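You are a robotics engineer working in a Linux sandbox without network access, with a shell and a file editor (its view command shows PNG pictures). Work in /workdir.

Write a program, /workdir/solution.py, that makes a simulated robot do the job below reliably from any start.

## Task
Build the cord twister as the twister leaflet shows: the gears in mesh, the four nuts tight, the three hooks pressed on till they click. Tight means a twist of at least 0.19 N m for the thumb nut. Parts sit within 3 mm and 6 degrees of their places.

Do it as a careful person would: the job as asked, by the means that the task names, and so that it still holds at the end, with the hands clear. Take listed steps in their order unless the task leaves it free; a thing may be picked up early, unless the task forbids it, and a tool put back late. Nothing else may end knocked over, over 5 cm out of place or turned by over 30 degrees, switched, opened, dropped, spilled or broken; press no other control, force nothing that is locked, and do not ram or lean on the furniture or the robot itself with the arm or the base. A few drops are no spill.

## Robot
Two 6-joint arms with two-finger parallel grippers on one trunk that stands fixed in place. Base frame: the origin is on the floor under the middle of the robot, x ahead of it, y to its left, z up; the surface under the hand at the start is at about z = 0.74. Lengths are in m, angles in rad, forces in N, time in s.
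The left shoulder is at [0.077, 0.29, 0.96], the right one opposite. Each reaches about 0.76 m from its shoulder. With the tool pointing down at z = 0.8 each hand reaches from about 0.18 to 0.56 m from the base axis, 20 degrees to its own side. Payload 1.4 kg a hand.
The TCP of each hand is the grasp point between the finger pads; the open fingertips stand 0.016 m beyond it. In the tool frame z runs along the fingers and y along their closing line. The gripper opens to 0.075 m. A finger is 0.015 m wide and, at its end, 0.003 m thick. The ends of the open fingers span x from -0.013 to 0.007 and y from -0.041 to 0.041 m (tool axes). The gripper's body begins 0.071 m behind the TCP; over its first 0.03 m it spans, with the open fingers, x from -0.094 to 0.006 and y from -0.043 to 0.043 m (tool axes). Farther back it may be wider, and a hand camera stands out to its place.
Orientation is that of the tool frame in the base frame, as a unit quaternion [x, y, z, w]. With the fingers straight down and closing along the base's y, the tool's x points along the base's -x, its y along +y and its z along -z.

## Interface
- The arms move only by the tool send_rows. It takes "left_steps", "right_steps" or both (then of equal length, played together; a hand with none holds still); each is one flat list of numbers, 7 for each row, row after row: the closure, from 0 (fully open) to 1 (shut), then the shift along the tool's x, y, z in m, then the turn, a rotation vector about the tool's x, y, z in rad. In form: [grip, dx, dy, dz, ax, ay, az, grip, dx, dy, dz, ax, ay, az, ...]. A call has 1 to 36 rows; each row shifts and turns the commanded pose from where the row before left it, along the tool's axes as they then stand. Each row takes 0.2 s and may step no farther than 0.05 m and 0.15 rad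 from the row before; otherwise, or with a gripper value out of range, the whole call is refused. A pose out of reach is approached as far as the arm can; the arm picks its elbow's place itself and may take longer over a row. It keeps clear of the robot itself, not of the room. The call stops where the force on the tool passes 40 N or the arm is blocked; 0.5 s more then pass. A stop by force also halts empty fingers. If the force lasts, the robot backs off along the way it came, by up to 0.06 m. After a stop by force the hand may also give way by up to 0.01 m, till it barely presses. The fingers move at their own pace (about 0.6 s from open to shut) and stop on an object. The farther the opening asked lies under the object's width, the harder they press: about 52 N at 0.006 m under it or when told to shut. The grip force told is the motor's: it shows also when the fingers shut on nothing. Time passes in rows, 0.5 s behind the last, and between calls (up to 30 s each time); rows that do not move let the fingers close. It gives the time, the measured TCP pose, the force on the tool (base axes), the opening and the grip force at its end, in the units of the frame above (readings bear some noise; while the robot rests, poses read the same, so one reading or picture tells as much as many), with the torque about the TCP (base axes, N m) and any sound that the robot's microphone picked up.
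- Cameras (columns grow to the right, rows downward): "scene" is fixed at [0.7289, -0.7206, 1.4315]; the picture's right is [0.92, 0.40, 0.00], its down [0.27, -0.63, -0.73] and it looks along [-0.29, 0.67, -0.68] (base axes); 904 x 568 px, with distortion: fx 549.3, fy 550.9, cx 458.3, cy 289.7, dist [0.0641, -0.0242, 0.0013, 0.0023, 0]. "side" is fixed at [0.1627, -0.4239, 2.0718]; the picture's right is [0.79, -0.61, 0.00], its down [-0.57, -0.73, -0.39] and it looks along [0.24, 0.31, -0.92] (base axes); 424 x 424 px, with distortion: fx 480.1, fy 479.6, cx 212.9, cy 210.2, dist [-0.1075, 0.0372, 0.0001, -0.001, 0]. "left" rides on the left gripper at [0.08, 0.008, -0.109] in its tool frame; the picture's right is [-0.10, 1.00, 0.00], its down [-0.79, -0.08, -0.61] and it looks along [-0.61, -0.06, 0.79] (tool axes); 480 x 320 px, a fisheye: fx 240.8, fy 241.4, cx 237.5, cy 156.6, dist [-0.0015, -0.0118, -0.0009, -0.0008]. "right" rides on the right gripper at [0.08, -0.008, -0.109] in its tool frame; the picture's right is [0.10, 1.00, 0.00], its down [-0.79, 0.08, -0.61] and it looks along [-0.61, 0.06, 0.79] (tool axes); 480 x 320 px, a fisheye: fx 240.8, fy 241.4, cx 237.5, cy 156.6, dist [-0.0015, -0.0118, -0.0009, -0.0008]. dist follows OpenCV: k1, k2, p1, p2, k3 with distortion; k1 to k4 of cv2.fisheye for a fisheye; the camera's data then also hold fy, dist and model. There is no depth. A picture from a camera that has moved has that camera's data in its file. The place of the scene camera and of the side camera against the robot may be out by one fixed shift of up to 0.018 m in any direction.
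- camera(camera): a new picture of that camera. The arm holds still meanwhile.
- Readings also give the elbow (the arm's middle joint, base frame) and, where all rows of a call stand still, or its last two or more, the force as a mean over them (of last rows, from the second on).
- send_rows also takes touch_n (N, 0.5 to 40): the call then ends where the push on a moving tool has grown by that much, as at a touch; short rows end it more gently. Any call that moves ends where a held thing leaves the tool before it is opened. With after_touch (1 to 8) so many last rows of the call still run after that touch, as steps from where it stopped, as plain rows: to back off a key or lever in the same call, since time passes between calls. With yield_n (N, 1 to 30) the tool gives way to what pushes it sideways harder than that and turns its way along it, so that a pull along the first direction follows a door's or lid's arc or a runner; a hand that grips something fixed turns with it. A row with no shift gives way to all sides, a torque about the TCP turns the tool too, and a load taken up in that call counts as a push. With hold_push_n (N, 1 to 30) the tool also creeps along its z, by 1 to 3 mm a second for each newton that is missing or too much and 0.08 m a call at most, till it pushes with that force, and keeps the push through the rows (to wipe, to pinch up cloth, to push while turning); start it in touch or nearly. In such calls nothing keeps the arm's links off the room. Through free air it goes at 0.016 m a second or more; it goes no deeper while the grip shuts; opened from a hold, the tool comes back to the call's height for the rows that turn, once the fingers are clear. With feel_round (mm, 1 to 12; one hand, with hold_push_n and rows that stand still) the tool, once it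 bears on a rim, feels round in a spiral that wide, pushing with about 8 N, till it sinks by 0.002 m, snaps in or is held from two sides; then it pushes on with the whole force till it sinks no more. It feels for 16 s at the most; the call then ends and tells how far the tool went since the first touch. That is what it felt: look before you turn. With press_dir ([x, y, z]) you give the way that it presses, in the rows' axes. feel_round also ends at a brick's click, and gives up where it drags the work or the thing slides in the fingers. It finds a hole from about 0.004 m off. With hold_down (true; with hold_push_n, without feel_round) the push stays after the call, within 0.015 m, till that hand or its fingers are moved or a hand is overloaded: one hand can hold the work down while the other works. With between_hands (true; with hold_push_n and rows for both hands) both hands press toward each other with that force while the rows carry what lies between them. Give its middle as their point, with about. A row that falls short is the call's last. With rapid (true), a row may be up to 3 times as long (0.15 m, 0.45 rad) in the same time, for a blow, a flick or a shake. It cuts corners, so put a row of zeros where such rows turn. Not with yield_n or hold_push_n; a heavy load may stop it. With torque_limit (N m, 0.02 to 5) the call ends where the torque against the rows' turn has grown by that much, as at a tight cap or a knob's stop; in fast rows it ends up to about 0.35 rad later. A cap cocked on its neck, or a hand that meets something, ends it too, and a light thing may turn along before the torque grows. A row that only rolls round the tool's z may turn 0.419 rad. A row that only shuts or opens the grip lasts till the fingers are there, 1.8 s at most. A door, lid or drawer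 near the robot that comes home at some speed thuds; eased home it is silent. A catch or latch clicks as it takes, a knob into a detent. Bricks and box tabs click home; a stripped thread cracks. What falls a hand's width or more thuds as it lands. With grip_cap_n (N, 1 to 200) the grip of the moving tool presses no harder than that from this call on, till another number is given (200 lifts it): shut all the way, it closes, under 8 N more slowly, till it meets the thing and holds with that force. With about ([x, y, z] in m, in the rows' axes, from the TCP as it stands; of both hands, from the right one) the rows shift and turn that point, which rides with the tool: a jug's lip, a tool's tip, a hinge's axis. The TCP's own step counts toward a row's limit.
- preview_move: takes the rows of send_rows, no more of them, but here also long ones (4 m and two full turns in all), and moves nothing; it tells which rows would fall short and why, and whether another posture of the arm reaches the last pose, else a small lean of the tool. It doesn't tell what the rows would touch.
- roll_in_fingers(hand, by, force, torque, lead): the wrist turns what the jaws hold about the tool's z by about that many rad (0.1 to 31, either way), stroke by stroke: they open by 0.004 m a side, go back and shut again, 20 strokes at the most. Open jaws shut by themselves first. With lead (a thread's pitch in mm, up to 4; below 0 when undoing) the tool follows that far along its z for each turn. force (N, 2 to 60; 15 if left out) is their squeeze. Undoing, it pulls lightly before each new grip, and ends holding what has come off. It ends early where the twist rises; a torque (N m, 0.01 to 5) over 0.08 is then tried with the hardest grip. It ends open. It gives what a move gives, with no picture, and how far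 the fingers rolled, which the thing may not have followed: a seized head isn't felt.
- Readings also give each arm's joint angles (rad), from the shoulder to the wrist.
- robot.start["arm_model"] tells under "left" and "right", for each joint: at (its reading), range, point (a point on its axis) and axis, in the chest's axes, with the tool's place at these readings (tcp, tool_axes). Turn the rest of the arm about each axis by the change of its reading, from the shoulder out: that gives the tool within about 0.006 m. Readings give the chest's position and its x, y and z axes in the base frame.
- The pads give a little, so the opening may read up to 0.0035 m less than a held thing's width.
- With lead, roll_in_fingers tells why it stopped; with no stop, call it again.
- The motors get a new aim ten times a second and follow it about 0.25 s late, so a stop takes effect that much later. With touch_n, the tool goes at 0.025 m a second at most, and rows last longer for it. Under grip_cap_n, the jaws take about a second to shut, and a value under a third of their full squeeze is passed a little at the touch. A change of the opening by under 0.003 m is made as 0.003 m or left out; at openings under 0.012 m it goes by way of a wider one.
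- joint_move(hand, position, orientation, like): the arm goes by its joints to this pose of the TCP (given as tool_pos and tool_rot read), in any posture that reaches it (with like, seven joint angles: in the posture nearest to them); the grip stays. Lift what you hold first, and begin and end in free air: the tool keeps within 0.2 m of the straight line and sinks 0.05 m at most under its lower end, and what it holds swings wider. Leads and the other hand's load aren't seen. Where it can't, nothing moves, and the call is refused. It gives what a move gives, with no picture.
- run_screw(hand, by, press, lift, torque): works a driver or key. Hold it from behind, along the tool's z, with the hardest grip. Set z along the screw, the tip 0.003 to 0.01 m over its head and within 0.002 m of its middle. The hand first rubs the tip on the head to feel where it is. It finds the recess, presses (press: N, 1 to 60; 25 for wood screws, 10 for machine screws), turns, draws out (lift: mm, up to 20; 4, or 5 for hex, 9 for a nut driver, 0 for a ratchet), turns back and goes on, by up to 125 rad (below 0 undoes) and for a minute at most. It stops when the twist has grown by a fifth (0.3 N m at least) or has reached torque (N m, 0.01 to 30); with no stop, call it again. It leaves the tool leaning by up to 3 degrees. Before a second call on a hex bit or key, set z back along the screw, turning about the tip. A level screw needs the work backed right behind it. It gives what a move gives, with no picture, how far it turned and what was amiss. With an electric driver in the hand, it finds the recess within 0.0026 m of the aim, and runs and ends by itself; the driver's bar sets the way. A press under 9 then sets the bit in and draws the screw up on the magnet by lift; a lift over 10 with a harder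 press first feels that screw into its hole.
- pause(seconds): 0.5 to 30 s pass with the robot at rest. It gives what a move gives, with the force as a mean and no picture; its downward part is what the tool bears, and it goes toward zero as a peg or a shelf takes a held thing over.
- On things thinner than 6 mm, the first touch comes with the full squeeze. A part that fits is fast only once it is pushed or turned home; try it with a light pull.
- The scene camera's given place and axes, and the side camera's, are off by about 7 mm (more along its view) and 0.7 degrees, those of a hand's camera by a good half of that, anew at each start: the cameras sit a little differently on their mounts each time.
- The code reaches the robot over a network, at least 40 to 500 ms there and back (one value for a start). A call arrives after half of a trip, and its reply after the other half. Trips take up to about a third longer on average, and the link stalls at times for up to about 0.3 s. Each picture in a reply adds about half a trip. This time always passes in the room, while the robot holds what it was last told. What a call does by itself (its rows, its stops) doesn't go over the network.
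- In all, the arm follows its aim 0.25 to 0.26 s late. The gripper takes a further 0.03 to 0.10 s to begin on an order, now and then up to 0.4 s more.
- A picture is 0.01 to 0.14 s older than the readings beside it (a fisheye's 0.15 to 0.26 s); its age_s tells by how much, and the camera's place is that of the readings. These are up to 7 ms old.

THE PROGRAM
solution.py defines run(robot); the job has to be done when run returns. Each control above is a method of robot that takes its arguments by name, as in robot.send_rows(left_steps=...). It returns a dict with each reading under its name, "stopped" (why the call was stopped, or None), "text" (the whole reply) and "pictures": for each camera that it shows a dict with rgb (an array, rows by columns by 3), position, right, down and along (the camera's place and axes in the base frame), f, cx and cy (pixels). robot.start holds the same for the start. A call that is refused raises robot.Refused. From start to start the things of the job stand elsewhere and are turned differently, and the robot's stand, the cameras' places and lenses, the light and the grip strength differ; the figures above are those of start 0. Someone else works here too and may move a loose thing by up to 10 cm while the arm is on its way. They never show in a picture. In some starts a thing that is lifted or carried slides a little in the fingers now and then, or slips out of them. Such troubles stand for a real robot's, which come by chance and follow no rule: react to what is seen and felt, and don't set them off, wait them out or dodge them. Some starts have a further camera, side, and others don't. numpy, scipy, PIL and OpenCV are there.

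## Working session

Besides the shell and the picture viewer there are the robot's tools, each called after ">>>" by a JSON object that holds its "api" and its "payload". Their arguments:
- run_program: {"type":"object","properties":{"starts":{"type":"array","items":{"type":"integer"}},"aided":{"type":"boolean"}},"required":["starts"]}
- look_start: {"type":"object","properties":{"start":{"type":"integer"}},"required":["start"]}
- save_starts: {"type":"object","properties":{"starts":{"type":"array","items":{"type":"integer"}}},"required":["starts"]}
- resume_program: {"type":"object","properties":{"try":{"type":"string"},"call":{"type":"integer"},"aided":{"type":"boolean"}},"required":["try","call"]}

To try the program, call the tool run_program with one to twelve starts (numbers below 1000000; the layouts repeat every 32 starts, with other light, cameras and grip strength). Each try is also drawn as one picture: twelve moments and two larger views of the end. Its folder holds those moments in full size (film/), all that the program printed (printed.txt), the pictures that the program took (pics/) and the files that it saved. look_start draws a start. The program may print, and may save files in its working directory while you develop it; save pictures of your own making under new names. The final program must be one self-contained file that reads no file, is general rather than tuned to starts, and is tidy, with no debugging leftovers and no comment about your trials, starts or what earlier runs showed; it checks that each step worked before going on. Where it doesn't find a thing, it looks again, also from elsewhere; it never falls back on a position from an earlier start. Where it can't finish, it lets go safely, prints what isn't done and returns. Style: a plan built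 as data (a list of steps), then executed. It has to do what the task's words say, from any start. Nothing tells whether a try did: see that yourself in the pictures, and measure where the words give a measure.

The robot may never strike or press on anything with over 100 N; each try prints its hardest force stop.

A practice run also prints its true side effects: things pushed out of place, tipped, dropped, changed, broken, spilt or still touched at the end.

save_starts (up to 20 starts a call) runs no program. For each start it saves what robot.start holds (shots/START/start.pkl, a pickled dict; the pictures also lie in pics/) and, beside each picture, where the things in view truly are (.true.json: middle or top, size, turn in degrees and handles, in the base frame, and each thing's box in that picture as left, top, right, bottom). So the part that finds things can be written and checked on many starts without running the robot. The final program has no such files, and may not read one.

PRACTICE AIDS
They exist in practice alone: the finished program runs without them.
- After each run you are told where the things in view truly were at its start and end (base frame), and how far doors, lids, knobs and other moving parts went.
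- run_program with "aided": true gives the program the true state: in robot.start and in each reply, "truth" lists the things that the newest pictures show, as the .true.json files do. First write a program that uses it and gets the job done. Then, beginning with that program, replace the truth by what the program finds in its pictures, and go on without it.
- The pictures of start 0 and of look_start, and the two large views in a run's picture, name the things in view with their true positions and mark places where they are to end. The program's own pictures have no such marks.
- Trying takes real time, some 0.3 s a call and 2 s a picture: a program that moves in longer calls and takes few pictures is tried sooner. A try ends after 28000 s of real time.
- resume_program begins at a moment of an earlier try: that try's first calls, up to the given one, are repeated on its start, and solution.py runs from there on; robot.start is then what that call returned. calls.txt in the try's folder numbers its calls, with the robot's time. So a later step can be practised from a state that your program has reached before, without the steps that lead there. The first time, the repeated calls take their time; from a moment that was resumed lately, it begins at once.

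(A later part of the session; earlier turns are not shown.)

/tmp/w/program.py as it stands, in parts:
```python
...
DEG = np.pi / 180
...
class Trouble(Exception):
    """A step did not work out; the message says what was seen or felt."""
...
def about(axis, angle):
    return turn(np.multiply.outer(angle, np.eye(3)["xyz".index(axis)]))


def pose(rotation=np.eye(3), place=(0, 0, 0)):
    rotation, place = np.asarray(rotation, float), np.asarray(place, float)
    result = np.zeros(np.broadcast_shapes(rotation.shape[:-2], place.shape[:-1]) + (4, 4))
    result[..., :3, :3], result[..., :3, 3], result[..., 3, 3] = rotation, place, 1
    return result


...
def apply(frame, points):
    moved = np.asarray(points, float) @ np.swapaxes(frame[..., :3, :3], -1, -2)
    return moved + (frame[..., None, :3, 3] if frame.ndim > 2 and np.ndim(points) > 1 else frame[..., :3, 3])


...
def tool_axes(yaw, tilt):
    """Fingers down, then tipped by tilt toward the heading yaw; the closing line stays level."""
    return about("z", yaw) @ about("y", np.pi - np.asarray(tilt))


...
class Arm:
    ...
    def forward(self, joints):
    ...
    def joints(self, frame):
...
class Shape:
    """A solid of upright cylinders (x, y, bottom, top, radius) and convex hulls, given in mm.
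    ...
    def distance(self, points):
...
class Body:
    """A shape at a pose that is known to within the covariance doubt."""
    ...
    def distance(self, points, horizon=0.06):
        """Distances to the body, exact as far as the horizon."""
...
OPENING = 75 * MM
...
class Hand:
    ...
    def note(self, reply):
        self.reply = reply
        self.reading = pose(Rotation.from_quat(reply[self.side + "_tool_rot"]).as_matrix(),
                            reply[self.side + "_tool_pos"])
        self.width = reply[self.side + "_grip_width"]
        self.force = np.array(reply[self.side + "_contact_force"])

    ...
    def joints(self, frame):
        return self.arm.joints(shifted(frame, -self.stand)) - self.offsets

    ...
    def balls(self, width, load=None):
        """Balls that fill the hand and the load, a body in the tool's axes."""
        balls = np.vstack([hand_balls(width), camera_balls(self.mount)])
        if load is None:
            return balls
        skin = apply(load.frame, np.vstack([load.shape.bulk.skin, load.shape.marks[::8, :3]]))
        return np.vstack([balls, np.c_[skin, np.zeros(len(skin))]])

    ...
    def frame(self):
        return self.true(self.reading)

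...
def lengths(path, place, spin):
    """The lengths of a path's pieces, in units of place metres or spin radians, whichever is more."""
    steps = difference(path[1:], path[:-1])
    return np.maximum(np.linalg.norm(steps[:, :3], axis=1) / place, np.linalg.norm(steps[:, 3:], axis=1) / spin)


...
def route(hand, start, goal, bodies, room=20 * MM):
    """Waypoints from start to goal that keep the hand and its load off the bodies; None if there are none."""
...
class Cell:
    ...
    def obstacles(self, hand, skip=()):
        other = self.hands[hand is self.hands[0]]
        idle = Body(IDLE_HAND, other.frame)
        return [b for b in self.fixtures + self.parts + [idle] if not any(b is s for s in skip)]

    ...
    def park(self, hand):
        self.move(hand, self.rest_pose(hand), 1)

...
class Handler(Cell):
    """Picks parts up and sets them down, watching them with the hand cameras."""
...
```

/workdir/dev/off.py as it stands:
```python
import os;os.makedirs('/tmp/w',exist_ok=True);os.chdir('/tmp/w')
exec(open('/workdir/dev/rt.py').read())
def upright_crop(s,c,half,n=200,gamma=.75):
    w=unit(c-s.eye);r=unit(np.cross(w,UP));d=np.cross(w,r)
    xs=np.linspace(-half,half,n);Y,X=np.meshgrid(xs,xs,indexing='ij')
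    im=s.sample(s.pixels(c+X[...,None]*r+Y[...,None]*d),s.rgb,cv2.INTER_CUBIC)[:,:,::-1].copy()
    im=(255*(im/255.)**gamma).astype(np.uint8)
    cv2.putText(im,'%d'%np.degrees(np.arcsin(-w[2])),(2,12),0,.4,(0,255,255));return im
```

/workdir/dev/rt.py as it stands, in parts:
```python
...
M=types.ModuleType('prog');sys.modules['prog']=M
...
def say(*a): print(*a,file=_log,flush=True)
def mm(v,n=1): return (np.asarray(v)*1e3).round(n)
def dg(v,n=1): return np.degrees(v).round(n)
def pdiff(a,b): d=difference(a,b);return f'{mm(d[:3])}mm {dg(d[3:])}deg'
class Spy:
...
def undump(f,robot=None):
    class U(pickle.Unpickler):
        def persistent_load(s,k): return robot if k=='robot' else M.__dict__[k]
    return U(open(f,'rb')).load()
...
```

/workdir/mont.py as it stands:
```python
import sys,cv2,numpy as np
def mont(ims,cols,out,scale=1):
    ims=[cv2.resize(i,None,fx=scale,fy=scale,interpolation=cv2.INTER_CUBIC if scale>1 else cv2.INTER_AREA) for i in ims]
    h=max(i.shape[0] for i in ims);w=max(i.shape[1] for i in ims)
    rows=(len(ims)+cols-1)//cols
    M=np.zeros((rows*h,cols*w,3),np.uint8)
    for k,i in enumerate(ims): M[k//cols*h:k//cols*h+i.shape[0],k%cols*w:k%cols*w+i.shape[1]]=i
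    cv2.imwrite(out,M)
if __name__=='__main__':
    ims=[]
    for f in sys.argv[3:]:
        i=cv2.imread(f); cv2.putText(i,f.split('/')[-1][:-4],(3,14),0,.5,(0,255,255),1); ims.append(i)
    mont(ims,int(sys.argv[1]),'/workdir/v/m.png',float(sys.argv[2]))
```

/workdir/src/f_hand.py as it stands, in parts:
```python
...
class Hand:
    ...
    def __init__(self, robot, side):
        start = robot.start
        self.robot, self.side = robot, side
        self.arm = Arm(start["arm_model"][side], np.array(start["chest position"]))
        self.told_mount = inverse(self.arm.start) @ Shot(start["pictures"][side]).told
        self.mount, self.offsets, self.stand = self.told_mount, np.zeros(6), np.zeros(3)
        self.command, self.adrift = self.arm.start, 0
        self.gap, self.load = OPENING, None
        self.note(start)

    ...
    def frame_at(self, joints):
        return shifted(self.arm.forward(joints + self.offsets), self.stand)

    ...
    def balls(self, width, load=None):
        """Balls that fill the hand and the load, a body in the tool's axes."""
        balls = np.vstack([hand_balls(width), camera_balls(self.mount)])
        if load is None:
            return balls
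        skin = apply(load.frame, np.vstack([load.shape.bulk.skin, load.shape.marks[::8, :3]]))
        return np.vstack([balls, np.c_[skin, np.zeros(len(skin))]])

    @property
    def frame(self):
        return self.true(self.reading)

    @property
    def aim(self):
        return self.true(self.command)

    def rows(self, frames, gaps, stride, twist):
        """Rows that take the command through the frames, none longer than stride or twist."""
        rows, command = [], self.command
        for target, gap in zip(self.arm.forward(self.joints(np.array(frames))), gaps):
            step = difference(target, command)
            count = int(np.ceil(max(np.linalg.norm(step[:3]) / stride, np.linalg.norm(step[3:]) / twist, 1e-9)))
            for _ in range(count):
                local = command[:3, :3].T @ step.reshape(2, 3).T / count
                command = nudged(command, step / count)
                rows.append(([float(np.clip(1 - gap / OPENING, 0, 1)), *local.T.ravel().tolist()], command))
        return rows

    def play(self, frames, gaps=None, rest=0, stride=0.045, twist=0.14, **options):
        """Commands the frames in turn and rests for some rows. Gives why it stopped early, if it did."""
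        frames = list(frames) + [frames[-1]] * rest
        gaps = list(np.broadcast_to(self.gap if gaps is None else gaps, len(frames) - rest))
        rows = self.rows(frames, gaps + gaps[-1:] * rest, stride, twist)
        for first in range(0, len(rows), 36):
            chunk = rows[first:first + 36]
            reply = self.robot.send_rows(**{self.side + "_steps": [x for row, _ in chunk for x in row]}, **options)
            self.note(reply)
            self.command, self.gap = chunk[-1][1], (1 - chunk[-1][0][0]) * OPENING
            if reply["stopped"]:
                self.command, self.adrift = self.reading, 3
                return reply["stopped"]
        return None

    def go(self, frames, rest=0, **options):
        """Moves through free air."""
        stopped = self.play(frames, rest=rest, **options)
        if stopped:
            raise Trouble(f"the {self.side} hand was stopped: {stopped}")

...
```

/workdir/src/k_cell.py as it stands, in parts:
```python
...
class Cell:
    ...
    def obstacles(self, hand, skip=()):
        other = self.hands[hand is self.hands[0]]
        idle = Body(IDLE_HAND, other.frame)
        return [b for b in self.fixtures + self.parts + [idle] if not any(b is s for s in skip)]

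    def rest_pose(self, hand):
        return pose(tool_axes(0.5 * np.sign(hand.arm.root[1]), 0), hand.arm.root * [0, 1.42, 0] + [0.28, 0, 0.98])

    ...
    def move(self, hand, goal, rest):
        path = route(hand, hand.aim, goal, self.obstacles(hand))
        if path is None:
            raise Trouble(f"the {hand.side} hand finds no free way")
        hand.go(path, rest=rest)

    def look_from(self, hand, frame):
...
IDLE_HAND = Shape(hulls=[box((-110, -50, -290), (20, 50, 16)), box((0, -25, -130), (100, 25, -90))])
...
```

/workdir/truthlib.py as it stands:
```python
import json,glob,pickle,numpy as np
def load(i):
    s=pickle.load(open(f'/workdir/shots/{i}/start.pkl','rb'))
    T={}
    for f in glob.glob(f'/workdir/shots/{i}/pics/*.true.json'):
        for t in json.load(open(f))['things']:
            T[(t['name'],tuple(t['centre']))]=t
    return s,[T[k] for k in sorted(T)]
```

```bash
cd /workdir && cat > solution.py <<'E'
exec(open('/workdir/dev/rt.py').read())
BLOB=Shape([(0,0,-10,32,22)]);BIG=Shape([(0,0,-45,45,42)]);M.BLOB=BLOB;M.BIG=BIG
def run(robot):
    robot=Spy(robot,124);cell=undump('/workdir/runs/022_start2/cp_cal.pkl',robot);h=cell.hands[0]
    h.note(robot.start);h.command=h.reading;say(robot.start['text'][:900]);say(dg(h.joints(h.frame)),mm(h.frame[:3,3]))
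    B=h.balls(OPENING);P=apply(h.frame,B[:,:3])
    for b in cell.obstacles(h):
        d=b.distance(P)-B[:,3];k=d.argmin()
        if d[k]<.03: say(mm(b.middle),mm(d[k]),mm(B[k]),mm(P[k]))
    robot.camera(camera='side');robot.camera(camera='scene');robot.camera(camera='left')
E
```

```text
(no output)
```

>>> {"api": "resume_program", "payload": {"try": "022_start2", "call": 124, "aided": true}}

```text
start 2: the program ran to its end; ended at 204 s after 3 calls; force stops 1, the hardest at 40 N; side effects: none; picture: runs/025_start2/film.png
truly, at the start (base frame, m): drive gear middle [0.358, 0.41, 0.783], turned -159.0 degrees; small gear middle [0.515, 0.34, 0.8], turned -90.0 degrees; small gear middle [0.455, 0.34, 0.8], turned -90.0 degrees; small gear middle [0.395, 0.34, 0.8], turned -90.0 degrees; spacer middle [0.362, 0.088, 0.766], turned 86.0 degrees; spacer middle [0.437, 0.277, 0.766], turned -49.0 degrees; spacer middle [0.403, -0.228, 0.758], turned -2.0 degrees; spacer middle [0.575, -0.158, 0.766], turned -61.0 degrees; gear cover middle [0.572, -0.057, 0.775], turned -90.0 degrees; thumb nut middle [0.565, 0.042, 0.755], turned 170.0 degrees; thumb nut middle [0.427, 0.067, 0.755], turned 86.0 degrees; thumb nut middle [0.359, -0.235, 0.747], turned -170.0 degrees; thumb nut middle [0.511, -0.168, 0.751], turned 61.0 degrees; strand hook middle [0.389, 0.134, 0.756], turned -145.0 degrees; strand hook middle [0.414, 0.388, 0.756], turned -8.0 degrees; strand hook middle [0.593, 0.502, 0.748], turned 90.0 degrees
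truly, at the end (base frame, m): drive gear middle [0.358, 0.41, 0.783], turned -159.0 degrees; small gear middle [0.515, 0.34, 0.8], turned -90.0 degrees; small gear middle [0.455, 0.34, 0.8], turned -90.0 degrees; small gear middle [0.395, 0.34, 0.8], turned -90.0 degrees; spacer middle [0.362, 0.088, 0.766], turned 86.0 degrees; spacer middle [0.437, 0.277, 0.766], turned -49.0 degrees; spacer middle [0.403, -0.228, 0.758], turned -2.0 degrees; spacer middle [0.575, -0.158, 0.766], turned -61.0 degrees; gear cover middle [0.508, -0.048, 0.775], turned -90.0 degrees; thumb nut middle [0.565, 0.042, 0.755], turned 170.0 degrees; thumb nut middle [0.427, 0.067, 0.755], turned 86.0 degrees; thumb nut middle [0.359, -0.235, 0.747], turned -170.0 degrees; thumb nut middle [0.511, -0.168, 0.751], turned 61.0 degrees; strand hook middle [0.389, 0.134, 0.756], turned -145.0 degrees; strand hook middle [0.414, 0.388, 0.756], turned -8.0 degrees; strand hook middle [0.593, 0.502, 0.748], turned 90.0 degrees
```

```bash
cd /workdir && cut -c1-250 runs/025_start2/log.txt | grep -v "^right\|^chest"; python3 - <<'E'
import cv2,glob
from mont import mont
f=sorted(glob.glob('/workdir/runs/025_start2/pics/*.png'))[-3:];print(f)
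a,b,c=[cv2.imread(x) for x in f]
mont([cv2.resize(a[60:260,20:320],(480,320)),cv2.resize(b[60:280,400:730],(480,320)),c],3,'/workdir/v/m.png')
E
```

```text
time: 202.3
left_tool_pos: [0.6175, 0.4729, 0.7989]
left_tool_rot: [0.47, 0.775, 0.341, 0.251]
left_contact_force: [0.8, -0.8, 0.6]
left_mean force: [-2.72, -1.96, 3.98]
left_ft_torque: [0.0, -0.01, 0.04]
left_grip_width: 0.075
left_gripper_force: 0.1
left_joint angles: [-0.183, 0.885, 0.0, 1.67, -0.276, 1.731, -1.347]
left_elbow: [0.2799, 0.3411, 1.127]
left joints allow a turn about the tool's z of: [0.698, -3.491]
stops so far: 1, t
[ 10.5  50.7  95.5 -15.7   9.1  77.1] [610.7 475.4 792.4]
[ 31.5   0.  800. ] 12.0 [ -44.    0. -225.   48.] [476.7 371.4 946.6]
[536.6 165.7 801.1] 12.0 [ -44.    0. -225.   48.] [476.7 371.4 946.6]
[914.1 166.6 690.9] 11.8 [  5.  -39.1  14.5   1.6] [596.6 469.2 753.3]
[496.6 164.6 732.9] 3.8 [  5.  -39.1  14.5   1.6] [596.6 469.2 753.3]
[536.6 165.7 756.4] 12.0 [ -44.    0. -225.   48.] [476.7 371.4 946.6]
[492.2 337.6 767.4] 10.3 [-68.4 -49.4 -61.   11.9] [573.1 378.9 803.2]
[572.2 -58.2 755.9] 12.0 [ -44.    0. -225.   48.] [476.7 371.4 946.6]
[830.6 204.9 879.9] 12.0 [ -44.    0. -225.   48.] [476.7 371.4 946.6]
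[572. -57. 775.] 12.0 [ -44.    0. -225.   48.] [476.7 371.4 946.6]
[395. 340. 800.] 12.0 [ -44.    0. -225.   48.] [476.7 371.4 946.6]
[455. 340. 800.] 12.0 [ -44.    0. -225.   48.] [476.7 371.4 946.6]
[515. 340. 800.] 12.0 [ -44.    0. -225.   48.] [476.7 371.4 946.6]
[358. 410. 783.] 12.0 [ -44.    0. -225.   48.] [476.7 371.4 946.6]
[361.9  88.  777. ] 12.0 [ -44.    0. -225.   48.] [476.7 371.4 946.6]
[ 402.9 -228.   769. ] 12.0 [ -44.    0. -225.   48.] [476.7 371.4 946.6]
[436.9 277.  777. ] 12.0 [ -44.    0. -225.   48.] [476.7 371.4 946.6]
[ 574.9 -158.   777. ] 12.0 [ -44.    0. -225.   48.] [476.7 371.4 946.6]
[388.9 134.  767. ] 12.0 [ -44.    0. -225.   48.] [476.7 371.4 946.6]
[413.9 388.  767. ] 12.0 [ -44.    0. -225.   48.] [476.7 371.4 946.6]
[592.9 502.  759. ] 9.4 [  5.  -39.1  14.5   1.6] [596.6 469.2 753.3]
[ 358.9 -235.   758. ] 12.0 [ -44.    0. -225.   48.] [476.7 371.4 946.6]
[426.9  67.  766. ] 12.0 [ -44.    0. -225.   48.] [476.7 371.4 946.6]
[ 510.9 -168.   762. ] 12.0 [ -44.    0. -225.   48.] [476.7 371.4 946.6]
[564.9  42.  766. ] 12.0 [ -44.    0. -225.   48.] [476.7 371.4 946.6]
[ 294.4 -488.  1104.4] 12.0 [ -44.    0. -225.   48.] [476.7 371.4 946.6]
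#125 camera side
#126 camera scene
#127 camera left
['/workdir/runs/025_start2/pics/154_side.png', '/workdir/runs/025_start2/pics/155_scene.png', '/workdir/runs/025_start2/pics/156_left.png']
```

View /workdir/v/m.png

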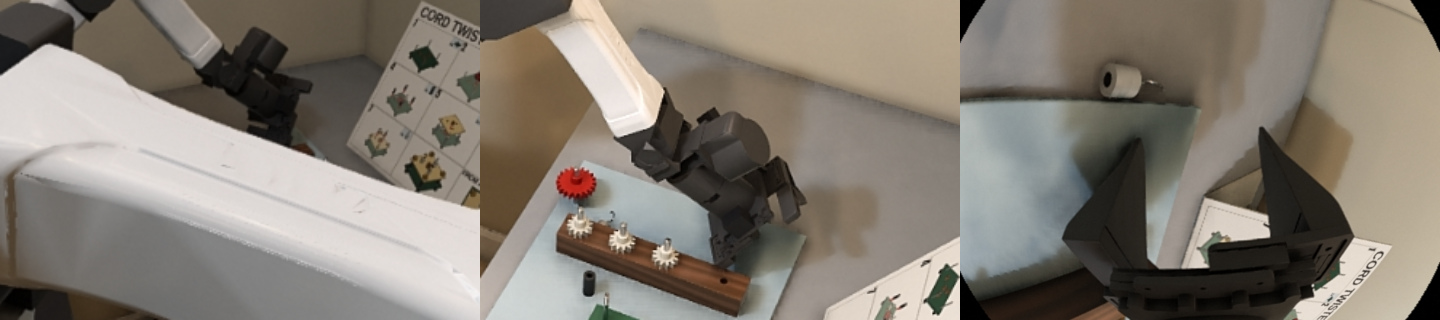

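```bash
cd /workdir && grep -h "g=[0-9.]* ." runs/022_start*/log.txt | cut -c1-420 | head; cat > dev/t27.py <<'E'
exec(open('/workdir/dev/off.py').read())
M.BLOB=Shape([(0,0,-10,32,22)]);M.BIG=Shape([(0,0,-45,45,42)])
for i in (2,8,21,29):
    cell=undump(f'/workdir/runs/022_start{i}/cp_cal.pkl')
    print(i,[pdiff(h.reading,h.command) for h in cell.hands])
    if i==2:
      for t,ss in cell.close:
        print([ (s.hand.side[0],mm(np.linalg.norm(s.eye-t['centre']),0),dg(s.hand.joints(s.tool),0).tolist()) for s in ss])
E
python3 dev/t27.py | sed 's/np.float64//g'
```

```text
#6 t=10.2 send_rows l 12  p=[523.4 106.7 932.2] F=[-1.0, 1.0, -1.5] T=[-0.1, -0.21, 0.0] w=75.0 g=0.2 left hand out of reach, approached as far as the arm can: row 8 (row 8: joint 4 at its end (1 is at the shoulder); short by 0.01 m and 0.0 rad)
#15 t=23.1 send_rows r 12  p=[ 530.4 -178.   936.6] F=[-2.9, -1.5, -1.0] T=[0.06, -0.1, 0.03] w=75.0 g=0.0 right hand out of reach, approached as far as the arm can: row 6 (row 6: joint 4 at its end (1 is at the shoulder); short by 0.011 m and 0.017 rad)
#124 t=202.3 send_rows l 14  p=[617.3 472.8 799.2] F=[0.6, 0.1, -0.4] T=[0.02, -0.01, 0.0] w=75.0 g=0.1 stops so far: 1, the hardest at 40 N | stopped in row 13 (left hand): the force on the tool passed its limit at 40 N (the readings are from after the stop); the commanded pose is now the measured one
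#125 t=204.1 send_rows l 5  p=[624.3 460.7 819.5] F=[0.0, -0.7, -0.6] T=[0.03, -0.02, -0.01] w=75.0 g=0.1 stops so far: 1, the hardest at 40 N
#127 t=208.1 send_rows l 15  p=[287.7 429.  979.9] F=[-0.6, 0.7, -0.7] T=[0.02, 0.03, 0.03] w=75.0 g=0.0 stops so far: 1, the hardest at 40 N
#128 t=209.2 send_rows r 2  p=[ 288.4 -486.1  966. ] F=[0.4, -0.7, 0.4] T=[0.02, 0.01, -0.02] w=75.0 g=0.1 stops so far: 1, the hardest at 40 N
2 ['[ 2.2 -0.7  0.3]mm [ 0.1  0.3 -0.3]deg', '[  4.  -61.5 -11.7]mm [-1.   2.7 -3.2]deg']
[('r', (142.0), [-19.0, 11.0, 153.0, -13.0, 5.0, 68.0]), ('r', (133.0), [-13.0, 7.0, 159.0, -14.0, -4.0, 86.0])]
[('r', (160.0), [-18.0, 25.0, 128.0, 5.0, 18.0, 42.0]), ('r', (136.0), [2.0, 28.0, 111.0, 25.0, -13.0, 36.0])]
[('r', (136.0), [-3.0, 35.0, 115.0, 2.0, 0.0, 78.0]), ('r', (145.0), [6.0, 24.0, 132.0, -23.0, -17.0, 94.0])]
[('r', (153.0), [-4.0, 47.0, 88.0, 18.0, 7.0, 65.0]), ('r', (132.0), [4.0, 46.0, 83.0, 23.0, -11.0, 59.0])]
[('r', (182.0), [18.0, 47.0, 90.0, -5.0, 10.0, 71.0]), ('r', (154.0), [26.0, 42.0, 100.0, -8.0, -18.0, 96.0])]
[('r', (140.0), [31.0, 35.0, 114.0, 4.0, -9.0, 97.0]), ('r', (125.0), [38.0, 41.0, 94.0, 28.0, -23.0, 93.0])]
[('r', (142.0), [38.0, 28.0, 120.0, 4.0, -9.0, 97.0]), ('r', (127.0), [46.0, 34.0, 102.0, 27.0, -23.0, 93.0])]
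[('l', (147.0), [-18.0, 31.0, 112.0, 19.0, 7.0, -17.0]), ('l', (140.0), [-24.0, 27.0, 117.0, 7.0, 6.0, -47.0])]
[('l', (135.0), [-0.0, 29.0, 112.0, 10.0, -1.0, -34.0]), ('l', (150.0), [-5.0, 33.0, 103.0, 30.0, -12.0, 44.0])]
[('l', (174.0), [12.0, 28.0, 110.0, 23.0, -3.0, -24.0]), ('l', (137.0), [17.0, 48.0, 82.0, 44.0, 10.0, -53.0])]
[('l', (169.0), [20.0, 8.0, 128.0, 15.0, 9.0, -49.0]), ('l', (183.0), [17.0, 8.0, 128.0, 15.0, 11.0, 27.0])]
[('l', (158.0), [9.0, 48.0, 96.0, -15.0, 9.0, 76.0])]
8 ['[-0.1 -0.8  0.5]mm [ 0.1 -0.1  0.1]deg', '[-0.8 -0.8  1.3]mm [ 0.1 -0.1 -0. ]deg']
21 ['[ 1.2 -0.3 -0.5]mm [-0.   0.1 -0.2]deg', '[ 0.2 -0.5 -1.6]mm [ 0.3 -0.2  0.1]deg']
29 ['[1.5 0.2 1.2]mm [ 0.2 -0.2  0.2]deg', '[ 2.6 -3.8 -0.4]mm [ 0.  -0.2 -0.1]deg']
```

```bash
cd /workdir
python3 - <<'E'
s=open('/workdir/src/f_hand.py').read()
s=s.replace('''            if reply["stopped"]:
                self.command, self.adrift = self.reading, 3
                return reply["stopped"]
''','''            if reply["stopped"] or "out of reach" in reply["text"]:
                self.command = self.reading
                return reply["stopped"] or "out of reach"
''').replace("self.command, self.adrift = self.arm.start, 0","self.command = self.arm.start")
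s=s.replace('''    @property
    def frame(self):''','''    def within_reach(self, frame):
        return self.frame_at(np.clip(self.joints(frame), self.arm.low, self.arm.high))

    @property
    def frame(self):''')
s=s.replace("for target, gap in zip(self.arm.forward(self.joints(np.array(frames))), gaps):","""joints = np.clip(self.joints(np.array(frames)), self.arm.low, self.arm.high)
        for target, gap in zip(self.arm.forward(joints), gaps):""")
open('/workdir/src/f_hand.py','w').write(s)
s=open('/workdir/src/k_cell.py').read()
s=s.replace('''        idle = Body(IDLE_HAND, other.frame)
''','''        idle = Body(IDLE_HAND, self.rest_pose(other))
''')
s=s.replace('''        path = route(hand, hand.aim, goal, self.obstacles(hand))
        if path is None:
            raise Trouble(f"the {hand.side} hand finds no free way")
        hand.go(path, rest=rest)
''','''        for _ in range(3):
            path = route(hand, hand.aim, hand.within_reach(goal), self.obstacles(hand))
            if path is None:
                raise Trouble(f"the {hand.side} hand finds no free way")
            stopped = hand.play(path, rest=rest)
            if not stopped and lengths(np.array([hand.frame, hand.aim]), 9 * MM, 2 * DEG)[0] < 1:
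                return
            if stopped not in (None, "out of reach"):
                break
            hand.command = hand.reading
        raise Trouble(f"the {hand.side} hand did not get to its place: {stopped or 'it lags behind'}")
''')
open('/workdir/src/k_cell.py','w').write(s)
E
cp runs/022_start2/solution.py solution.py
```

```text
(no output)
```

>>> {"api": "run_program", "payload": {"starts": [26,27,18,23,6,24], "aided": true}}

```text
start 26: the program crashed; ended at 12 s after 9 calls; force stops 0; side effects: none; picture: runs/026_start26/film.png
truly, at the start (base frame, m): drive gear middle [0.423, 0.074, 0.775], turned -144.0 degrees; small gear middle [0.615, 0.29, 0.8], turned -90.0 degrees; small gear middle [0.555, 0.29, 0.8], turned -90.0 degrees; small gear middle [0.495, 0.29, 0.8], turned -90.0 degrees; spacer middle [0.588, 0.005, 0.766], turned 126.0 degrees; spacer middle [0.461, 0.143, 0.766], turned -163.0 degrees; spacer middle [0.537, -0.183, 0.766], turned 91.0 degrees; spacer middle [0.441, -0.089, 0.766], turned -87.0 degrees; gear cover middle [0.672, -0.107, 0.775], turned -90.0 degrees; thumb nut middle [0.452, 0.005, 0.755], turned 86.0 degrees; thumb nut middle [0.488, -0.043, 0.755], turned -19.0 degrees; thumb nut middle [0.483, -0.261, 0.747], turned 107.0 degrees; thumb nut middle [0.607, -0.192, 0.755], turned 108.0 degrees; strand hook middle [0.436, 0.277, 0.756], turned 106.0 degrees; strand hook middle [0.582, 0.251, 0.757], turned 145.0 degrees; strand hook middle [0.457, 0.221, 0.756], turned -152.0 degrees
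truly, at the end (base frame, m): drive gear middle [0.423, 0.074, 0.775], turned -144.0 degrees; small gear middle [0.615, 0.29, 0.8], turned -90.0 degrees; small gear middle [0.555, 0.29, 0.8], turned -90.0 degrees; small gear middle [0.495, 0.29, 0.8], turned -90.0 degrees; spacer middle [0.588, 0.005, 0.766], turned 126.0 degrees; spacer middle [0.461, 0.143, 0.766], turned -163.0 degrees; spacer middle [0.537, -0.183, 0.766], turned 91.0 degrees; spacer middle [0.441, -0.089, 0.766], turned -87.0 degrees; gear cover middle [0.672, -0.107, 0.775], turned -90.0 degrees; thumb nut middle [0.452, 0.005, 0.755], turned 86.0 degrees; thumb nut middle [0.488, -0.043, 0.755], turned -19.0 degrees; thumb nut middle [0.483, -0.261, 0.747], turned 107.0 degrees; thumb nut middle [0.607, -0.192, 0.755], turned 108.0 degrees; strand hook middle [0.436, 0.277, 0.756], turned 106.0 degrees; strand hook middle [0.582, 0.251, 0.757], turned 145.0 degrees; strand hook middle [0.457, 0.221, 0.756], turned -152.0 degrees
Traceback (most recent call last):
  File "solution.py", line 6, in run
    cell.find_station()
    ~~~~~~~~~~~~~~~~~^^
  File "/workdir/runs/026_start26/program.py", line 1138, in find_station
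    found = [body for body in map(find_base, self.overview(stations)) if body]
                                             ~~~~~~~~~~~~~^^^^^^^^^^
  File "/workdir/runs/026_start26/program.py", line 1127, in overview
    shots.append(self.look_from(hand, pose(axes, eye - axes @ hand.mount[:3, 3])))
                 ~~~~~~~~~~~~~~^^^^^^^^^^^^^^^^^^^^^^^^^^^^^^^^^^^^^^^^^^^^^^^^^^
  File "/workdir/runs/026_start26/program.py", line 1117, in look_from
    self.travel(hand, frame, rest=3)
    ~~~~~~~~~~~^^^^^^^^^^^^^^^^^^^^^
  File "/workdir/runs/026_start26/program.py", line 1098, in travel
    self.move(hand, goal, rest)
    ~~~~~~~~~^^^^^^^^^^^^^^^^^^
  File "/workdir/runs/026_start26/program.py", line 1114, in move
    raise Trouble(f"the {hand.side} hand did not get to its place: {stopped or 'it lags behind'}")
prog.Trouble: the left hand did not get to its place: it lags behind

start 27: the program crashed; ended at 10 s after 6 calls; force stops 0; side effects: none; picture: runs/026_start27/film.png
truly, at the start (base frame, m): drive gear middle [0.377, 0.158, 0.775], turned 0.0 degrees; small gear middle [0.565, 0.19, 0.8], turned -90.0 degrees; small gear middle [0.505, 0.19, 0.8], turned -90.0 degrees; small gear middle [0.445, 0.19, 0.8], turned -90.0 degrees; spacer middle [0.736, -0.047, 0.748], turned -93.0 degrees; spacer middle [0.437, -0.1, 0.766], turned 2.0 degrees; spacer middle [0.583, -0.378, 0.758], turned 105.0 degrees; spacer middle [0.433, -0.373, 0.758], turned 49.0 degrees; gear cover middle [0.622, -0.207, 0.775], turned -90.0 degrees; thumb nut middle [0.392, -0.12, 0.755], turned 150.0 degrees; thumb nut middle [0.376, -0.048, 0.748], turned 70.0 degrees; thumb nut middle [0.714, -0.213, 0.755], turned 45.0 degrees; thumb nut middle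 [0.532, -0.38, 0.747], turned 174.0 degrees; strand hook middle [0.702, 0.201, 0.756], turned -175.0 degrees; strand hook middle [0.714, 0.063, 0.759], turned 140.0 degrees; strand hook middle [0.433, 0.263, 0.756], turned -126.0 degrees
truly, at the end (base frame, m): drive gear middle [0.377, 0.158, 0.775], turned 0.0 degrees; small gear middle [0.565, 0.19, 0.8], turned -90.0 degrees; small gear middle [0.505, 0.19, 0.8], turned -90.0 degrees; small gear middle [0.445, 0.19, 0.8], turned -90.0 degrees; spacer middle [0.736, -0.047, 0.748], turned -93.0 degrees; spacer middle [0.437, -0.1, 0.766], turned 2.0 degrees; spacer middle [0.583, -0.378, 0.758], turned 105.0 degrees; spacer middle [0.433, -0.373, 0.758], turned 49.0 degrees; gear cover middle [0.622, -0.207, 0.775], turned -90.0 degrees; thumb nut middle [0.392, -0.12, 0.755], turned 150.0 degrees; thumb nut middle [0.376, -0.048, 0.748], turned 70.0 degrees; thumb nut middle [0.714, -0.213, 0.755], turned 45.0 degrees; thumb nut middle [0.532, -0.38, 0.747], turned 174.0 degrees; strand hook middle [0.702, 0.201, 0.756], turned -175.0 degrees; strand hook middle [0.714, 0.063, 0.759], turned 140.0 degrees; strand hook middle [0.433, 0.263, 0.756], turned -126.0 degrees
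Traceback (most recent call last):
  File "solution.py", line 6, in run
    cell.find_station()
    ~~~~~~~~~~~~~~~~~^^
  File "/workdir/runs/026_start27/program.py", line 1138, in find_station
    found = [body for body in map(find_base, self.overview(stations)) if body]
                                             ~~~~~~~~~~~~~^^^^^^^^^^
  File "/workdir/runs/026_start27/program.py", line 1127, in overview
    shots.append(self.look_from(hand, pose(axes, eye - axes @ hand.mount[:3, 3])))
                 ~~~~~~~~~~~~~~^^^^^^^^^^^^^^^^^^^^^^^^^^^^^^^^^^^^^^^^^^^^^^^^^^
  File "/workdir/runs/026_start27/program.py", line 1117, in look_from
    self.travel(hand, frame, rest=3)
    ~~~~~~~~~~~^^^^^^^^^^^^^^^^^^^^^
  File "/workdir/runs/026_start27/program.py", line 1098, in travel
    self.move(hand, goal, rest)
    ~~~~~~~~~^^^^^^^^^^^^^^^^^^
  File "/workdir/runs/026_start27/program.py", line 1114, in move
    raise Trouble(f"the {hand.side} hand did not get to its place: {stopped or 'it lags behind'}")
prog.Trouble: the left hand did not get to its place: out of reach

start 18: the program crashed; ended at 26 s after 18 calls; force stops 0; side effects: none; picture: runs/026_start18/film.png
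truly, at the start (base frame, m): drive gear middle [0.575, 0.241, 0.771], turned -49.0 degrees; small gear middle [0.465, 0.19, 0.8], turned -90.0 degrees; small gear middle [0.405, 0.19, 0.8], turned -90.0 degrees; small gear middle [0.345, 0.19, 0.8], turned -90.0 degrees; spacer middle [0.386, 0.14, 0.766], turned -140.0 degrees; spacer middle [0.272, -0.126, 0.758], turned 71.0 degrees; spacer middle [0.353, -0.233, 0.766], turned -176.0 degrees; spacer middle [0.34, -0.324, 0.758], turned 87.0 degrees; gear cover middle [0.522, -0.207, 0.775], turned -90.0 degrees; thumb nut middle [0.375, -0.09, 0.755], turned -64.0 degrees; thumb nut middle [0.613, -0.05, 0.755], turned 132.0 degrees; thumb nut middle [0.304, -0.228, 0.755], turned -94.0 degrees; thumb nut middle [0.462, -0.317, 0.751], turned -36.0 degrees; strand hook middle [0.324, 0.024, 0.756], turned -104.0 degrees; strand hook middle [0.566, 0.151, 0.756], turned -40.0 degrees; strand hook middle [0.332, 0.132, 0.756], turned 172.0 degrees
truly, at the end (base frame, m): drive gear middle [0.575, 0.241, 0.771], turned -49.0 degrees; small gear middle [0.465, 0.19, 0.8], turned -90.0 degrees; small gear middle [0.405, 0.19, 0.8], turned -90.0 degrees; small gear middle [0.345, 0.19, 0.8], turned -90.0 degrees; spacer middle [0.386, 0.14, 0.766], turned -140.0 degrees; spacer middle [0.272, -0.126, 0.758], turned 71.0 degrees; spacer middle [0.353, -0.233, 0.766], turned -176.0 degrees; spacer middle [0.34, -0.324, 0.758], turned 87.0 degrees; gear cover middle [0.522, -0.207, 0.775], turned -90.0 degrees; thumb nut middle [0.375, -0.09, 0.755], turned -64.0 degrees; thumb nut middle [0.613, -0.05, 0.755], turned 132.0 degrees; thumb nut middle [0.304, -0.228, 0.755], turned -94.0 degrees; thumb nut middle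 [0.462, -0.317, 0.751], turned -36.0 degrees; strand hook middle [0.324, 0.024, 0.756], turned -104.0 degrees; strand hook middle [0.566, 0.151, 0.756], turned -40.0 degrees; strand hook middle [0.332, 0.132, 0.756], turned 172.0 degrees
Traceback (most recent call last):
  File "solution.py", line 6, in run
    cell.find_station()
    ~~~~~~~~~~~~~~~~~^^
  File "/workdir/runs/026_start18/program.py", line 1138, in find_station
    found = [body for body in map(find_base, self.overview(stations)) if body]
                                             ~~~~~~~~~~~~~^^^^^^^^^^
  File "/workdir/runs/026_start18/program.py", line 1127, in overview
    shots.append(self.look_from(hand, pose(axes, eye - axes @ hand.mount[:3, 3])))
                 ~~~~~~~~~~~~~~^^^^^^^^^^^^^^^^^^^^^^^^^^^^^^^^^^^^^^^^^^^^^^^^^^
  File "/workdir/runs/026_start18/program.py", line 1117, in look_from
    self.travel(hand, frame, rest=3)
    ~~~~~~~~~~~^^^^^^^^^^^^^^^^^^^^^
  File "/workdir/runs/026_start18/program.py", line 1098, in travel
    self.move(hand, goal, rest)
    ~~~~~~~~~^^^^^^^^^^^^^^^^^^
  File "/workdir/runs/026_start18/program.py", line 1114, in move
    raise Trouble(f"the {hand.side} hand did not get to its place: {stopped or 'it lags behind'}")
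prog.Trouble: the right hand did not get to its place: out of reach

start 23: the program crashed; ended at 32 s after 21 calls; force stops 0; side effects: none; picture: runs/026_start23/film.png
truly, at the start (base frame, m): drive gear middle [0.636, 0.264, 0.768], turned 114.0 degrees; small gear middle [0.465, 0.29, 0.8], turned -90.0 degrees; small gear middle [0.405, 0.29, 0.8], turned -90.0 degrees; small gear middle [0.345, 0.29, 0.8], turned -90.0 degrees; spacer middle [0.293, -0.055, 0.766], turned -153.0 degrees; spacer middle [0.623, 0.143, 0.758], turned -122.0 degrees; spacer middle [0.442, -0.273, 0.758], turned -48.0 degrees; spacer middle [0.383, -0.109, 0.766], turned 55.0 degrees; gear cover middle [0.522, -0.107, 0.775], turned -90.0 degrees; thumb nut middle [0.298, -0.008, 0.755], turned -45.0 degrees; thumb nut middle [0.408, -0.038, 0.755], turned 150.0 degrees; thumb nut middle [0.522, -0.201, 0.755], turned 105.0 degrees; thumb nut middle [0.568, -0.195, 0.755], turned -174.0 degrees; strand hook middle [0.509, 0.336, 0.756], turned -4.0 degrees; strand hook middle [0.291, 0.324, 0.756], turned 47.0 degrees; strand hook middle [0.537, 0.427, 0.756], turned 38.0 degrees
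truly, at the end (base frame, m): drive gear middle [0.636, 0.264, 0.768], turned 114.0 degrees; small gear middle [0.465, 0.29, 0.8], turned -90.0 degrees; small gear middle [0.405, 0.29, 0.8], turned -90.0 degrees; small gear middle [0.345, 0.29, 0.8], turned -90.0 degrees; spacer middle [0.293, -0.055, 0.766], turned -153.0 degrees; spacer middle [0.623, 0.143, 0.758], turned -122.0 degrees; spacer middle [0.442, -0.273, 0.758], turned -48.0 degrees; spacer middle [0.383, -0.109, 0.766], turned 55.0 degrees; gear cover middle [0.522, -0.107, 0.775], turned -90.0 degrees; thumb nut middle [0.298, -0.008, 0.755], turned -45.0 degrees; thumb nut middle [0.408, -0.038, 0.755], turned 150.0 degrees; thumb nut middle [0.522, -0.201, 0.755], turned 105.0 degrees; thumb nut middle [0.568, -0.195, 0.755], turned -174.0 degrees; strand hook middle [0.509, 0.336, 0.756], turned -4.0 degrees; strand hook middle [0.291, 0.324, 0.756], turned 47.0 degrees; strand hook middle [0.537, 0.427, 0.756], turned 38.0 degrees
Traceback (most recent call last):
  File "solution.py", line 6, in run
    cell.find_station()
    ~~~~~~~~~~~~~~~~~^^
  File "/workdir/runs/026_start23/program.py", line 1138, in find_station
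    found = [body for body in map(find_base, self.overview(stations)) if body]
                                             ~~~~~~~~~~~~~^^^^^^^^^^
  File "/workdir/runs/026_start23/program.py", line 1127, in overview
    shots.append(self.look_from(hand, pose(axes, eye - axes @ hand.mount[:3, 3])))
                 ~~~~~~~~~~~~~~^^^^^^^^^^^^^^^^^^^^^^^^^^^^^^^^^^^^^^^^^^^^^^^^^^
  File "/workdir/runs/026_start23/program.py", line 1117, in look_from
    self.travel(hand, frame, rest=3)
    ~~~~~~~~~~~^^^^^^^^^^^^^^^^^^^^^
  File "/workdir/runs/026_start23/program.py", line 1098, in travel
    self.move(hand, goal, rest)
    ~~~~~~~~~^^^^^^^^^^^^^^^^^^
  File "/workdir/runs/026_start23/program.py", line 1114, in move
    raise Trouble(f"the {hand.side} hand did not get to its place: {stopped or 'it lags behind'}")
prog.Trouble: the right hand did not get to its place: out of reach

start 6: the program ran to its end; ended at 261 s after 126 calls; force stops 0; side effects: none; picture: runs/026_start6/film.png
truly, at the start (base frame, m): drive gear middle [0.459, 0.411, 0.783], turned 96.0 degrees; small gear middle [0.515, 0.29, 0.8], turned -90.0 degrees; small gear middle [0.455, 0.29, 0.8], turned -90.0 degrees; small gear middle [0.395, 0.29, 0.8], turned -90.0 degrees; spacer middle [0.4, 0.225, 0.766], turned 156.0 degrees; spacer middle [0.599, -0.006, 0.766], turned 100.0 degrees; spacer middle [0.456, -0.194, 0.766], turned -100.0 degrees; spacer middle [0.39, -0.14, 0.766], turned 175.0 degrees; gear cover middle [0.572, -0.107, 0.775], turned -90.0 degrees; thumb nut middle [0.328, -0.023, 0.751], turned -107.0 degrees; thumb nut middle [0.328, 0.065, 0.751], turned -65.0 degrees; thumb nut middle [0.335, -0.273, 0.747], turned 165.0 degrees; thumb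 nut middle [0.308, -0.092, 0.747], turned -117.0 degrees; strand hook middle [0.627, 0.377, 0.756], turned 166.0 degrees; strand hook middle [0.371, 0.357, 0.756], turned 59.0 degrees; strand hook middle [0.488, 0.234, 0.756], turned 31.0 degrees
truly, at the end (base frame, m): drive gear middle [0.459, 0.411, 0.783], turned 96.0 degrees; small gear middle [0.515, 0.29, 0.8], turned -90.0 degrees; small gear middle [0.455, 0.29, 0.8], turned -90.0 degrees; small gear middle [0.395, 0.29, 0.8], turned -90.0 degrees; spacer middle [0.4, 0.225, 0.766], turned 156.0 degrees; spacer middle [0.599, -0.006, 0.766], turned 100.0 degrees; spacer middle [0.456, -0.194, 0.766], turned -100.0 degrees; spacer middle [0.39, -0.14, 0.766], turned 175.0 degrees; gear cover middle [0.572, -0.107, 0.775], turned -90.0 degrees; thumb nut middle [0.328, -0.023, 0.751], turned -107.0 degrees; thumb nut middle [0.328, 0.065, 0.751], turned -65.0 degrees; thumb nut middle [0.4, -0.25, 0.747], turned 165.0 degrees; thumb nut middle [0.308, -0.092, 0.747], turned -117.0 degrees; strand hook middle [0.627, 0.377, 0.756], turned 166.0 degrees; strand hook middle [0.371, 0.357, 0.756], turned 59.0 degrees; strand hook middle [0.488, 0.234, 0.756], turned 31.0 degrees
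[537.9 118.2 777.9] 0.5 [array([-3.2, -0.4,  1.1]), array([ 3.2,  0.4, -0. ])] 78 68

start 24: the program ran to its end; ended at 233 s after 124 calls; force stops 0; side effects: none; picture: runs/026_start24/film.png
truly, at the start (base frame, m): drive gear middle [0.453, 0.345, 0.783], turned -42.0 degrees; small gear middle [0.565, 0.24, 0.8], turned -90.0 degrees; small gear middle [0.505, 0.24, 0.8], turned -90.0 degrees; small gear middle [0.445, 0.24, 0.8], turned -90.0 degrees; spacer middle [0.39, 0.094, 0.766], turned -139.0 degrees; spacer middle [0.386, -0.01, 0.766], turned -77.0 degrees; spacer middle [0.482, -0.144, 0.766], turned 31.0 degrees; spacer middle [0.491, -0.309, 0.758], turned 19.0 degrees; gear cover middle [0.622, -0.157, 0.775], turned -90.0 degrees; thumb nut middle [0.373, -0.076, 0.752], turned -85.0 degrees; thumb nut middle [0.432, -0.124, 0.755], turned -90.0 degrees; thumb nut middle [0.445, -0.299, 0.747], turned -11.0 degrees; thumb nut middle [0.613, -0.268, 0.75], turned -121.0 degrees; strand hook middle [0.712, 0.28, 0.756], turned -107.0 degrees; strand hook middle [0.717, 0.104, 0.75], turned -53.0 degrees; strand hook middle [0.384, 0.188, 0.75], turned 91.0 degrees
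truly, at the end (base frame, m): drive gear middle [0.453, 0.345, 0.783], turned -42.0 degrees; small gear middle [0.565, 0.24, 0.8], turned -90.0 degrees; small gear middle [0.505, 0.24, 0.8], turned -90.0 degrees; small gear middle [0.445, 0.24, 0.8], turned -90.0 degrees; spacer middle [0.39, 0.094, 0.766], turned -139.0 degrees; spacer middle [0.386, -0.01, 0.766], turned -77.0 degrees; spacer middle [0.482, -0.144, 0.766], turned 31.0 degrees; spacer middle [0.491, -0.309, 0.758], turned 19.0 degrees; gear cover middle [0.622, -0.157, 0.775], turned -90.0 degrees; thumb nut middle [0.373, -0.076, 0.752], turned -85.0 degrees; thumb nut middle [0.432, -0.124, 0.755], turned -90.0 degrees; thumb nut middle [0.445, -0.299, 0.747], turned -11.0 degrees; thumb nut middle [0.613, -0.268, 0.75], turned -121.0 degrees; strand hook middle [0.712, 0.28, 0.756], turned -107.0 degrees; strand hook middle [0.717, 0.104, 0.75], turned -53.0 degrees; strand hook middle [0.384, 0.188, 0.75], turned 91.0 degrees
[592.8  59.6 777.9] -0.4 [array([1. , 1.2, 0.4]), array([-1. , -1.2,  0.2])] 74 62
```

```bash
cd /workdir && for s in 26 27 18; do tail -3 runs/026_start$s/log.txt | cut -c1-330; done; cat > dev/t27.py <<'E'
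exec(open('/workdir/dev/off.py').read())
import truthlib
for i in (26,27,18,6):
    st,_=truthlib.load(i)
    for side in('left','right'):
        m=st['arm_model'][side];a=Arm(m,np.array(st['chest position']));print(i,side,dg([a.crook,a.low[2]],2),mm([a.upper,a.fore,a.neck,a.stand_off]),mm(a.reach),mm(a.root),pdiff(a.forward(a.joints(a.start)),a.start),dg(a.joints(a.start)),dg(np.array(m['at'])[[0,1,3,4,5,6]]))
E
python3 dev/t27.py
```

```text
#7 t=10.3 send_rows l 11  p=[492.1  99.2 928.6] F=[-1.4, 1.5, -0.9] T=[-0.02, -0.13, 0.03] w=75.0 g=0.1 
#8 t=11.1 send_rows l 4  p=[492.1  99.2 928.6] F=[-1.9, 1.6, -0.9] T=[-0.02, -0.12, -0.02] w=75.0 g=0.0 left hand out of reach, approached as far as the arm can: row 1 (row 1: joint 4 at its end (1 is at the shoulder); short by 0.012 m and 0.035 rad)
#9 t=12.5 send_rows l 4  p=[507.3 103.9 924.4] F=[-3.9, 1.3, -1.8] T=[-0.12, -0.21, 0.01] w=75.0 g=0.1 
#4 t=7.1 send_rows l 9  p=[527.3 401.9 969.3] F=[-3.2, 0.5, -1.2] T=[0.06, -0.11, -0.03] w=75.0 g=0.0 
#5 t=8.8 send_rows l 4  p=[534.8 405.3 970.1] F=[-3.1, -0.2, -1.9] T=[0.09, -0.31, -0.01] w=75.0 g=0.1 
#6 t=9.8 send_rows l 4  p=[532.7 404.1 968. ] F=[2.2, -1.2, -0.5] T=[0.1, -0.28, -0.02] w=75.0 g=0.0 left hand out of reach, approached as far as the arm can: row 1 (row 1: joint 4 at its end (1 is at the shoulder); short by 0.011 m and 0.07 rad)
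#16 t=24.5 send_rows r 11  p=[501.5 -96.6 926.1] F=[-3.9, -0.9, -0.8] T=[0.1, -0.2, 0.02] w=75.0 g=0.0 
#17 t=25.2 send_rows r 4  p=[501.5 -96.6 926.2] F=[-3.2, -1.3, -1.4] T=[0.1, -0.21, 0.0] w=75.0 g=0.1 right hand out of reach, approached as far as the arm can: row 1 (row 1: joint 4 at its end (1 is at the shoulder); short by 0.009 m and 0.052 rad)
#18 t=26.0 send_rows r 4  p=[ 498.8 -101.9  924.3] F=[-3.3, -1.3, -1.6] T=[0.09, -0.22, 0.01] w=75.0 g=0.0 right hand out of reach, approached as far as the arm can: row 1 (row 1: joint 4 at its end (1 is at the shoulder); short by 0.004 m and 0.035 rad)
26 left [13.75 22.34] [264.  252.3  74.   20. ] [ 44.   -0.  166.3] [ 60.  300.  959.9] [-0.  0.  0.]mm [-0.  0.  0.]deg [37.8  3.9 99.6 76.3  0.4 37.8] [-37.8   3.9  99.6  76.3  90.4 -37.8]
26 right [13.75 22.34] [264.  252.2  74.   20. ] [ 44.   -0.  166.3] [  60.  -300.   959.9] [ 0.  0. -0.]mm [ 0. -0. -0.]deg [-28.6   5.   92.3  82.4  -0.5 -28.5] [-28.6   5.   92.3  82.4  90.5 -28.5]
27 left [13.76 22.36] [264.  252.2  74.1  20. ] [ 44.    0.  166.2] [ 59.9 300.1 959.8] [0. 0. 0.]mm [ 0. -0. -0.]deg [29.3  4.5 99.5 75.8  0.4 29.2] [-29.3   4.5  99.5  75.8  90.4 -29.1]
27 right [13.77 22.36] [264.  252.3  74.   20. ] [ 44.   -0.  166.3] [  59.9 -299.9  959.8] [0. 0. 0.]mm [ 0. -0.  0.]deg [16.4 13.7 88.2 78.4  0.1 16.3] [16.4 13.7 88.2 78.4 89.9 16.3]
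18 left [13.76 22.35] [264.  252.3  73.9  19.9] [ 44.    0.  166.3] [ 60.3 300.1 960.1] [ 0.  0. -0.]mm [-0. -0.  0.]deg [-33.1  19.5  80.6  79.8  -0.2 -32.9] [33.1 19.5 80.6 79.8 89.8 32.9]
18 right [13.76 22.35] [264.  252.3  74.   20. ] [ 44.1  -0.  166.3] [  60.3 -299.9  960.1] [-0.  0.  0.]mm [ 0. -0. -0.]deg [31.7 16.9 84.  78.8  0.3 31.5] [31.7 16.9 84.  78.8 89.7 31.5]
6 left [13.74 22.34] [264.  252.3  73.9  20. ] [ 44.1  -0.  166.3] [ 60.  300.1 959.8] [-0.  0.  0.]mm [ 0.  0. -0.]deg [-3.9 12.7 89.3 77.9 -0.2 -3.8] [ 3.9 12.7 89.3 77.9 89.8  3.8]
6 right [13.77 22.37] [264.  252.2  74.   20. ] [ 44.    0.  166.3] [  60.  -299.9  959.8] [0. 0. 0.]mm [ 0. -0. -0.]deg [47.1 23.4 75.2 81.2  0.4 46.9] [47.1 23.4 75.2 81.2 89.6 46.9]
```

```bash
cd /workdir && cat > solution.py <<'E'
exec(open('/workdir/dev/rt.py').read())
def run(robot):
    robot=Spy(robot);cell=Handler(robot);h=cell.hands[0];cell.park(cell.hands[1])
    for tilt,roll,z in((12,0,.93),(45,0,.87),(35,100,.88)):
      for bend in (60,40,30,22,16,10,22,40,16,60):
        A=tool_axes(0,tilt*DEG)@about('z',roll*DEG);xs=np.arange(.3,.85,.0005);F=pose(A,np.c_[xs,.3+0*xs,z+0*xs])
        f=F[abs(h.joints(F)[:,2]-h.arm.crook-bend*DEG).argmin()]
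        r=h.play([f],rest=3)
        print(tilt,bend,'x',mm(f[0,3],0),'q',dg(h.reply['left_joint angles'][3]-h.arm.crook),dg(h.joints(h.frame)[2]-h.arm.crook),pdiff(h.frame,f),r,file=open('o.txt','a'))
E
```

```text
(no output)
```

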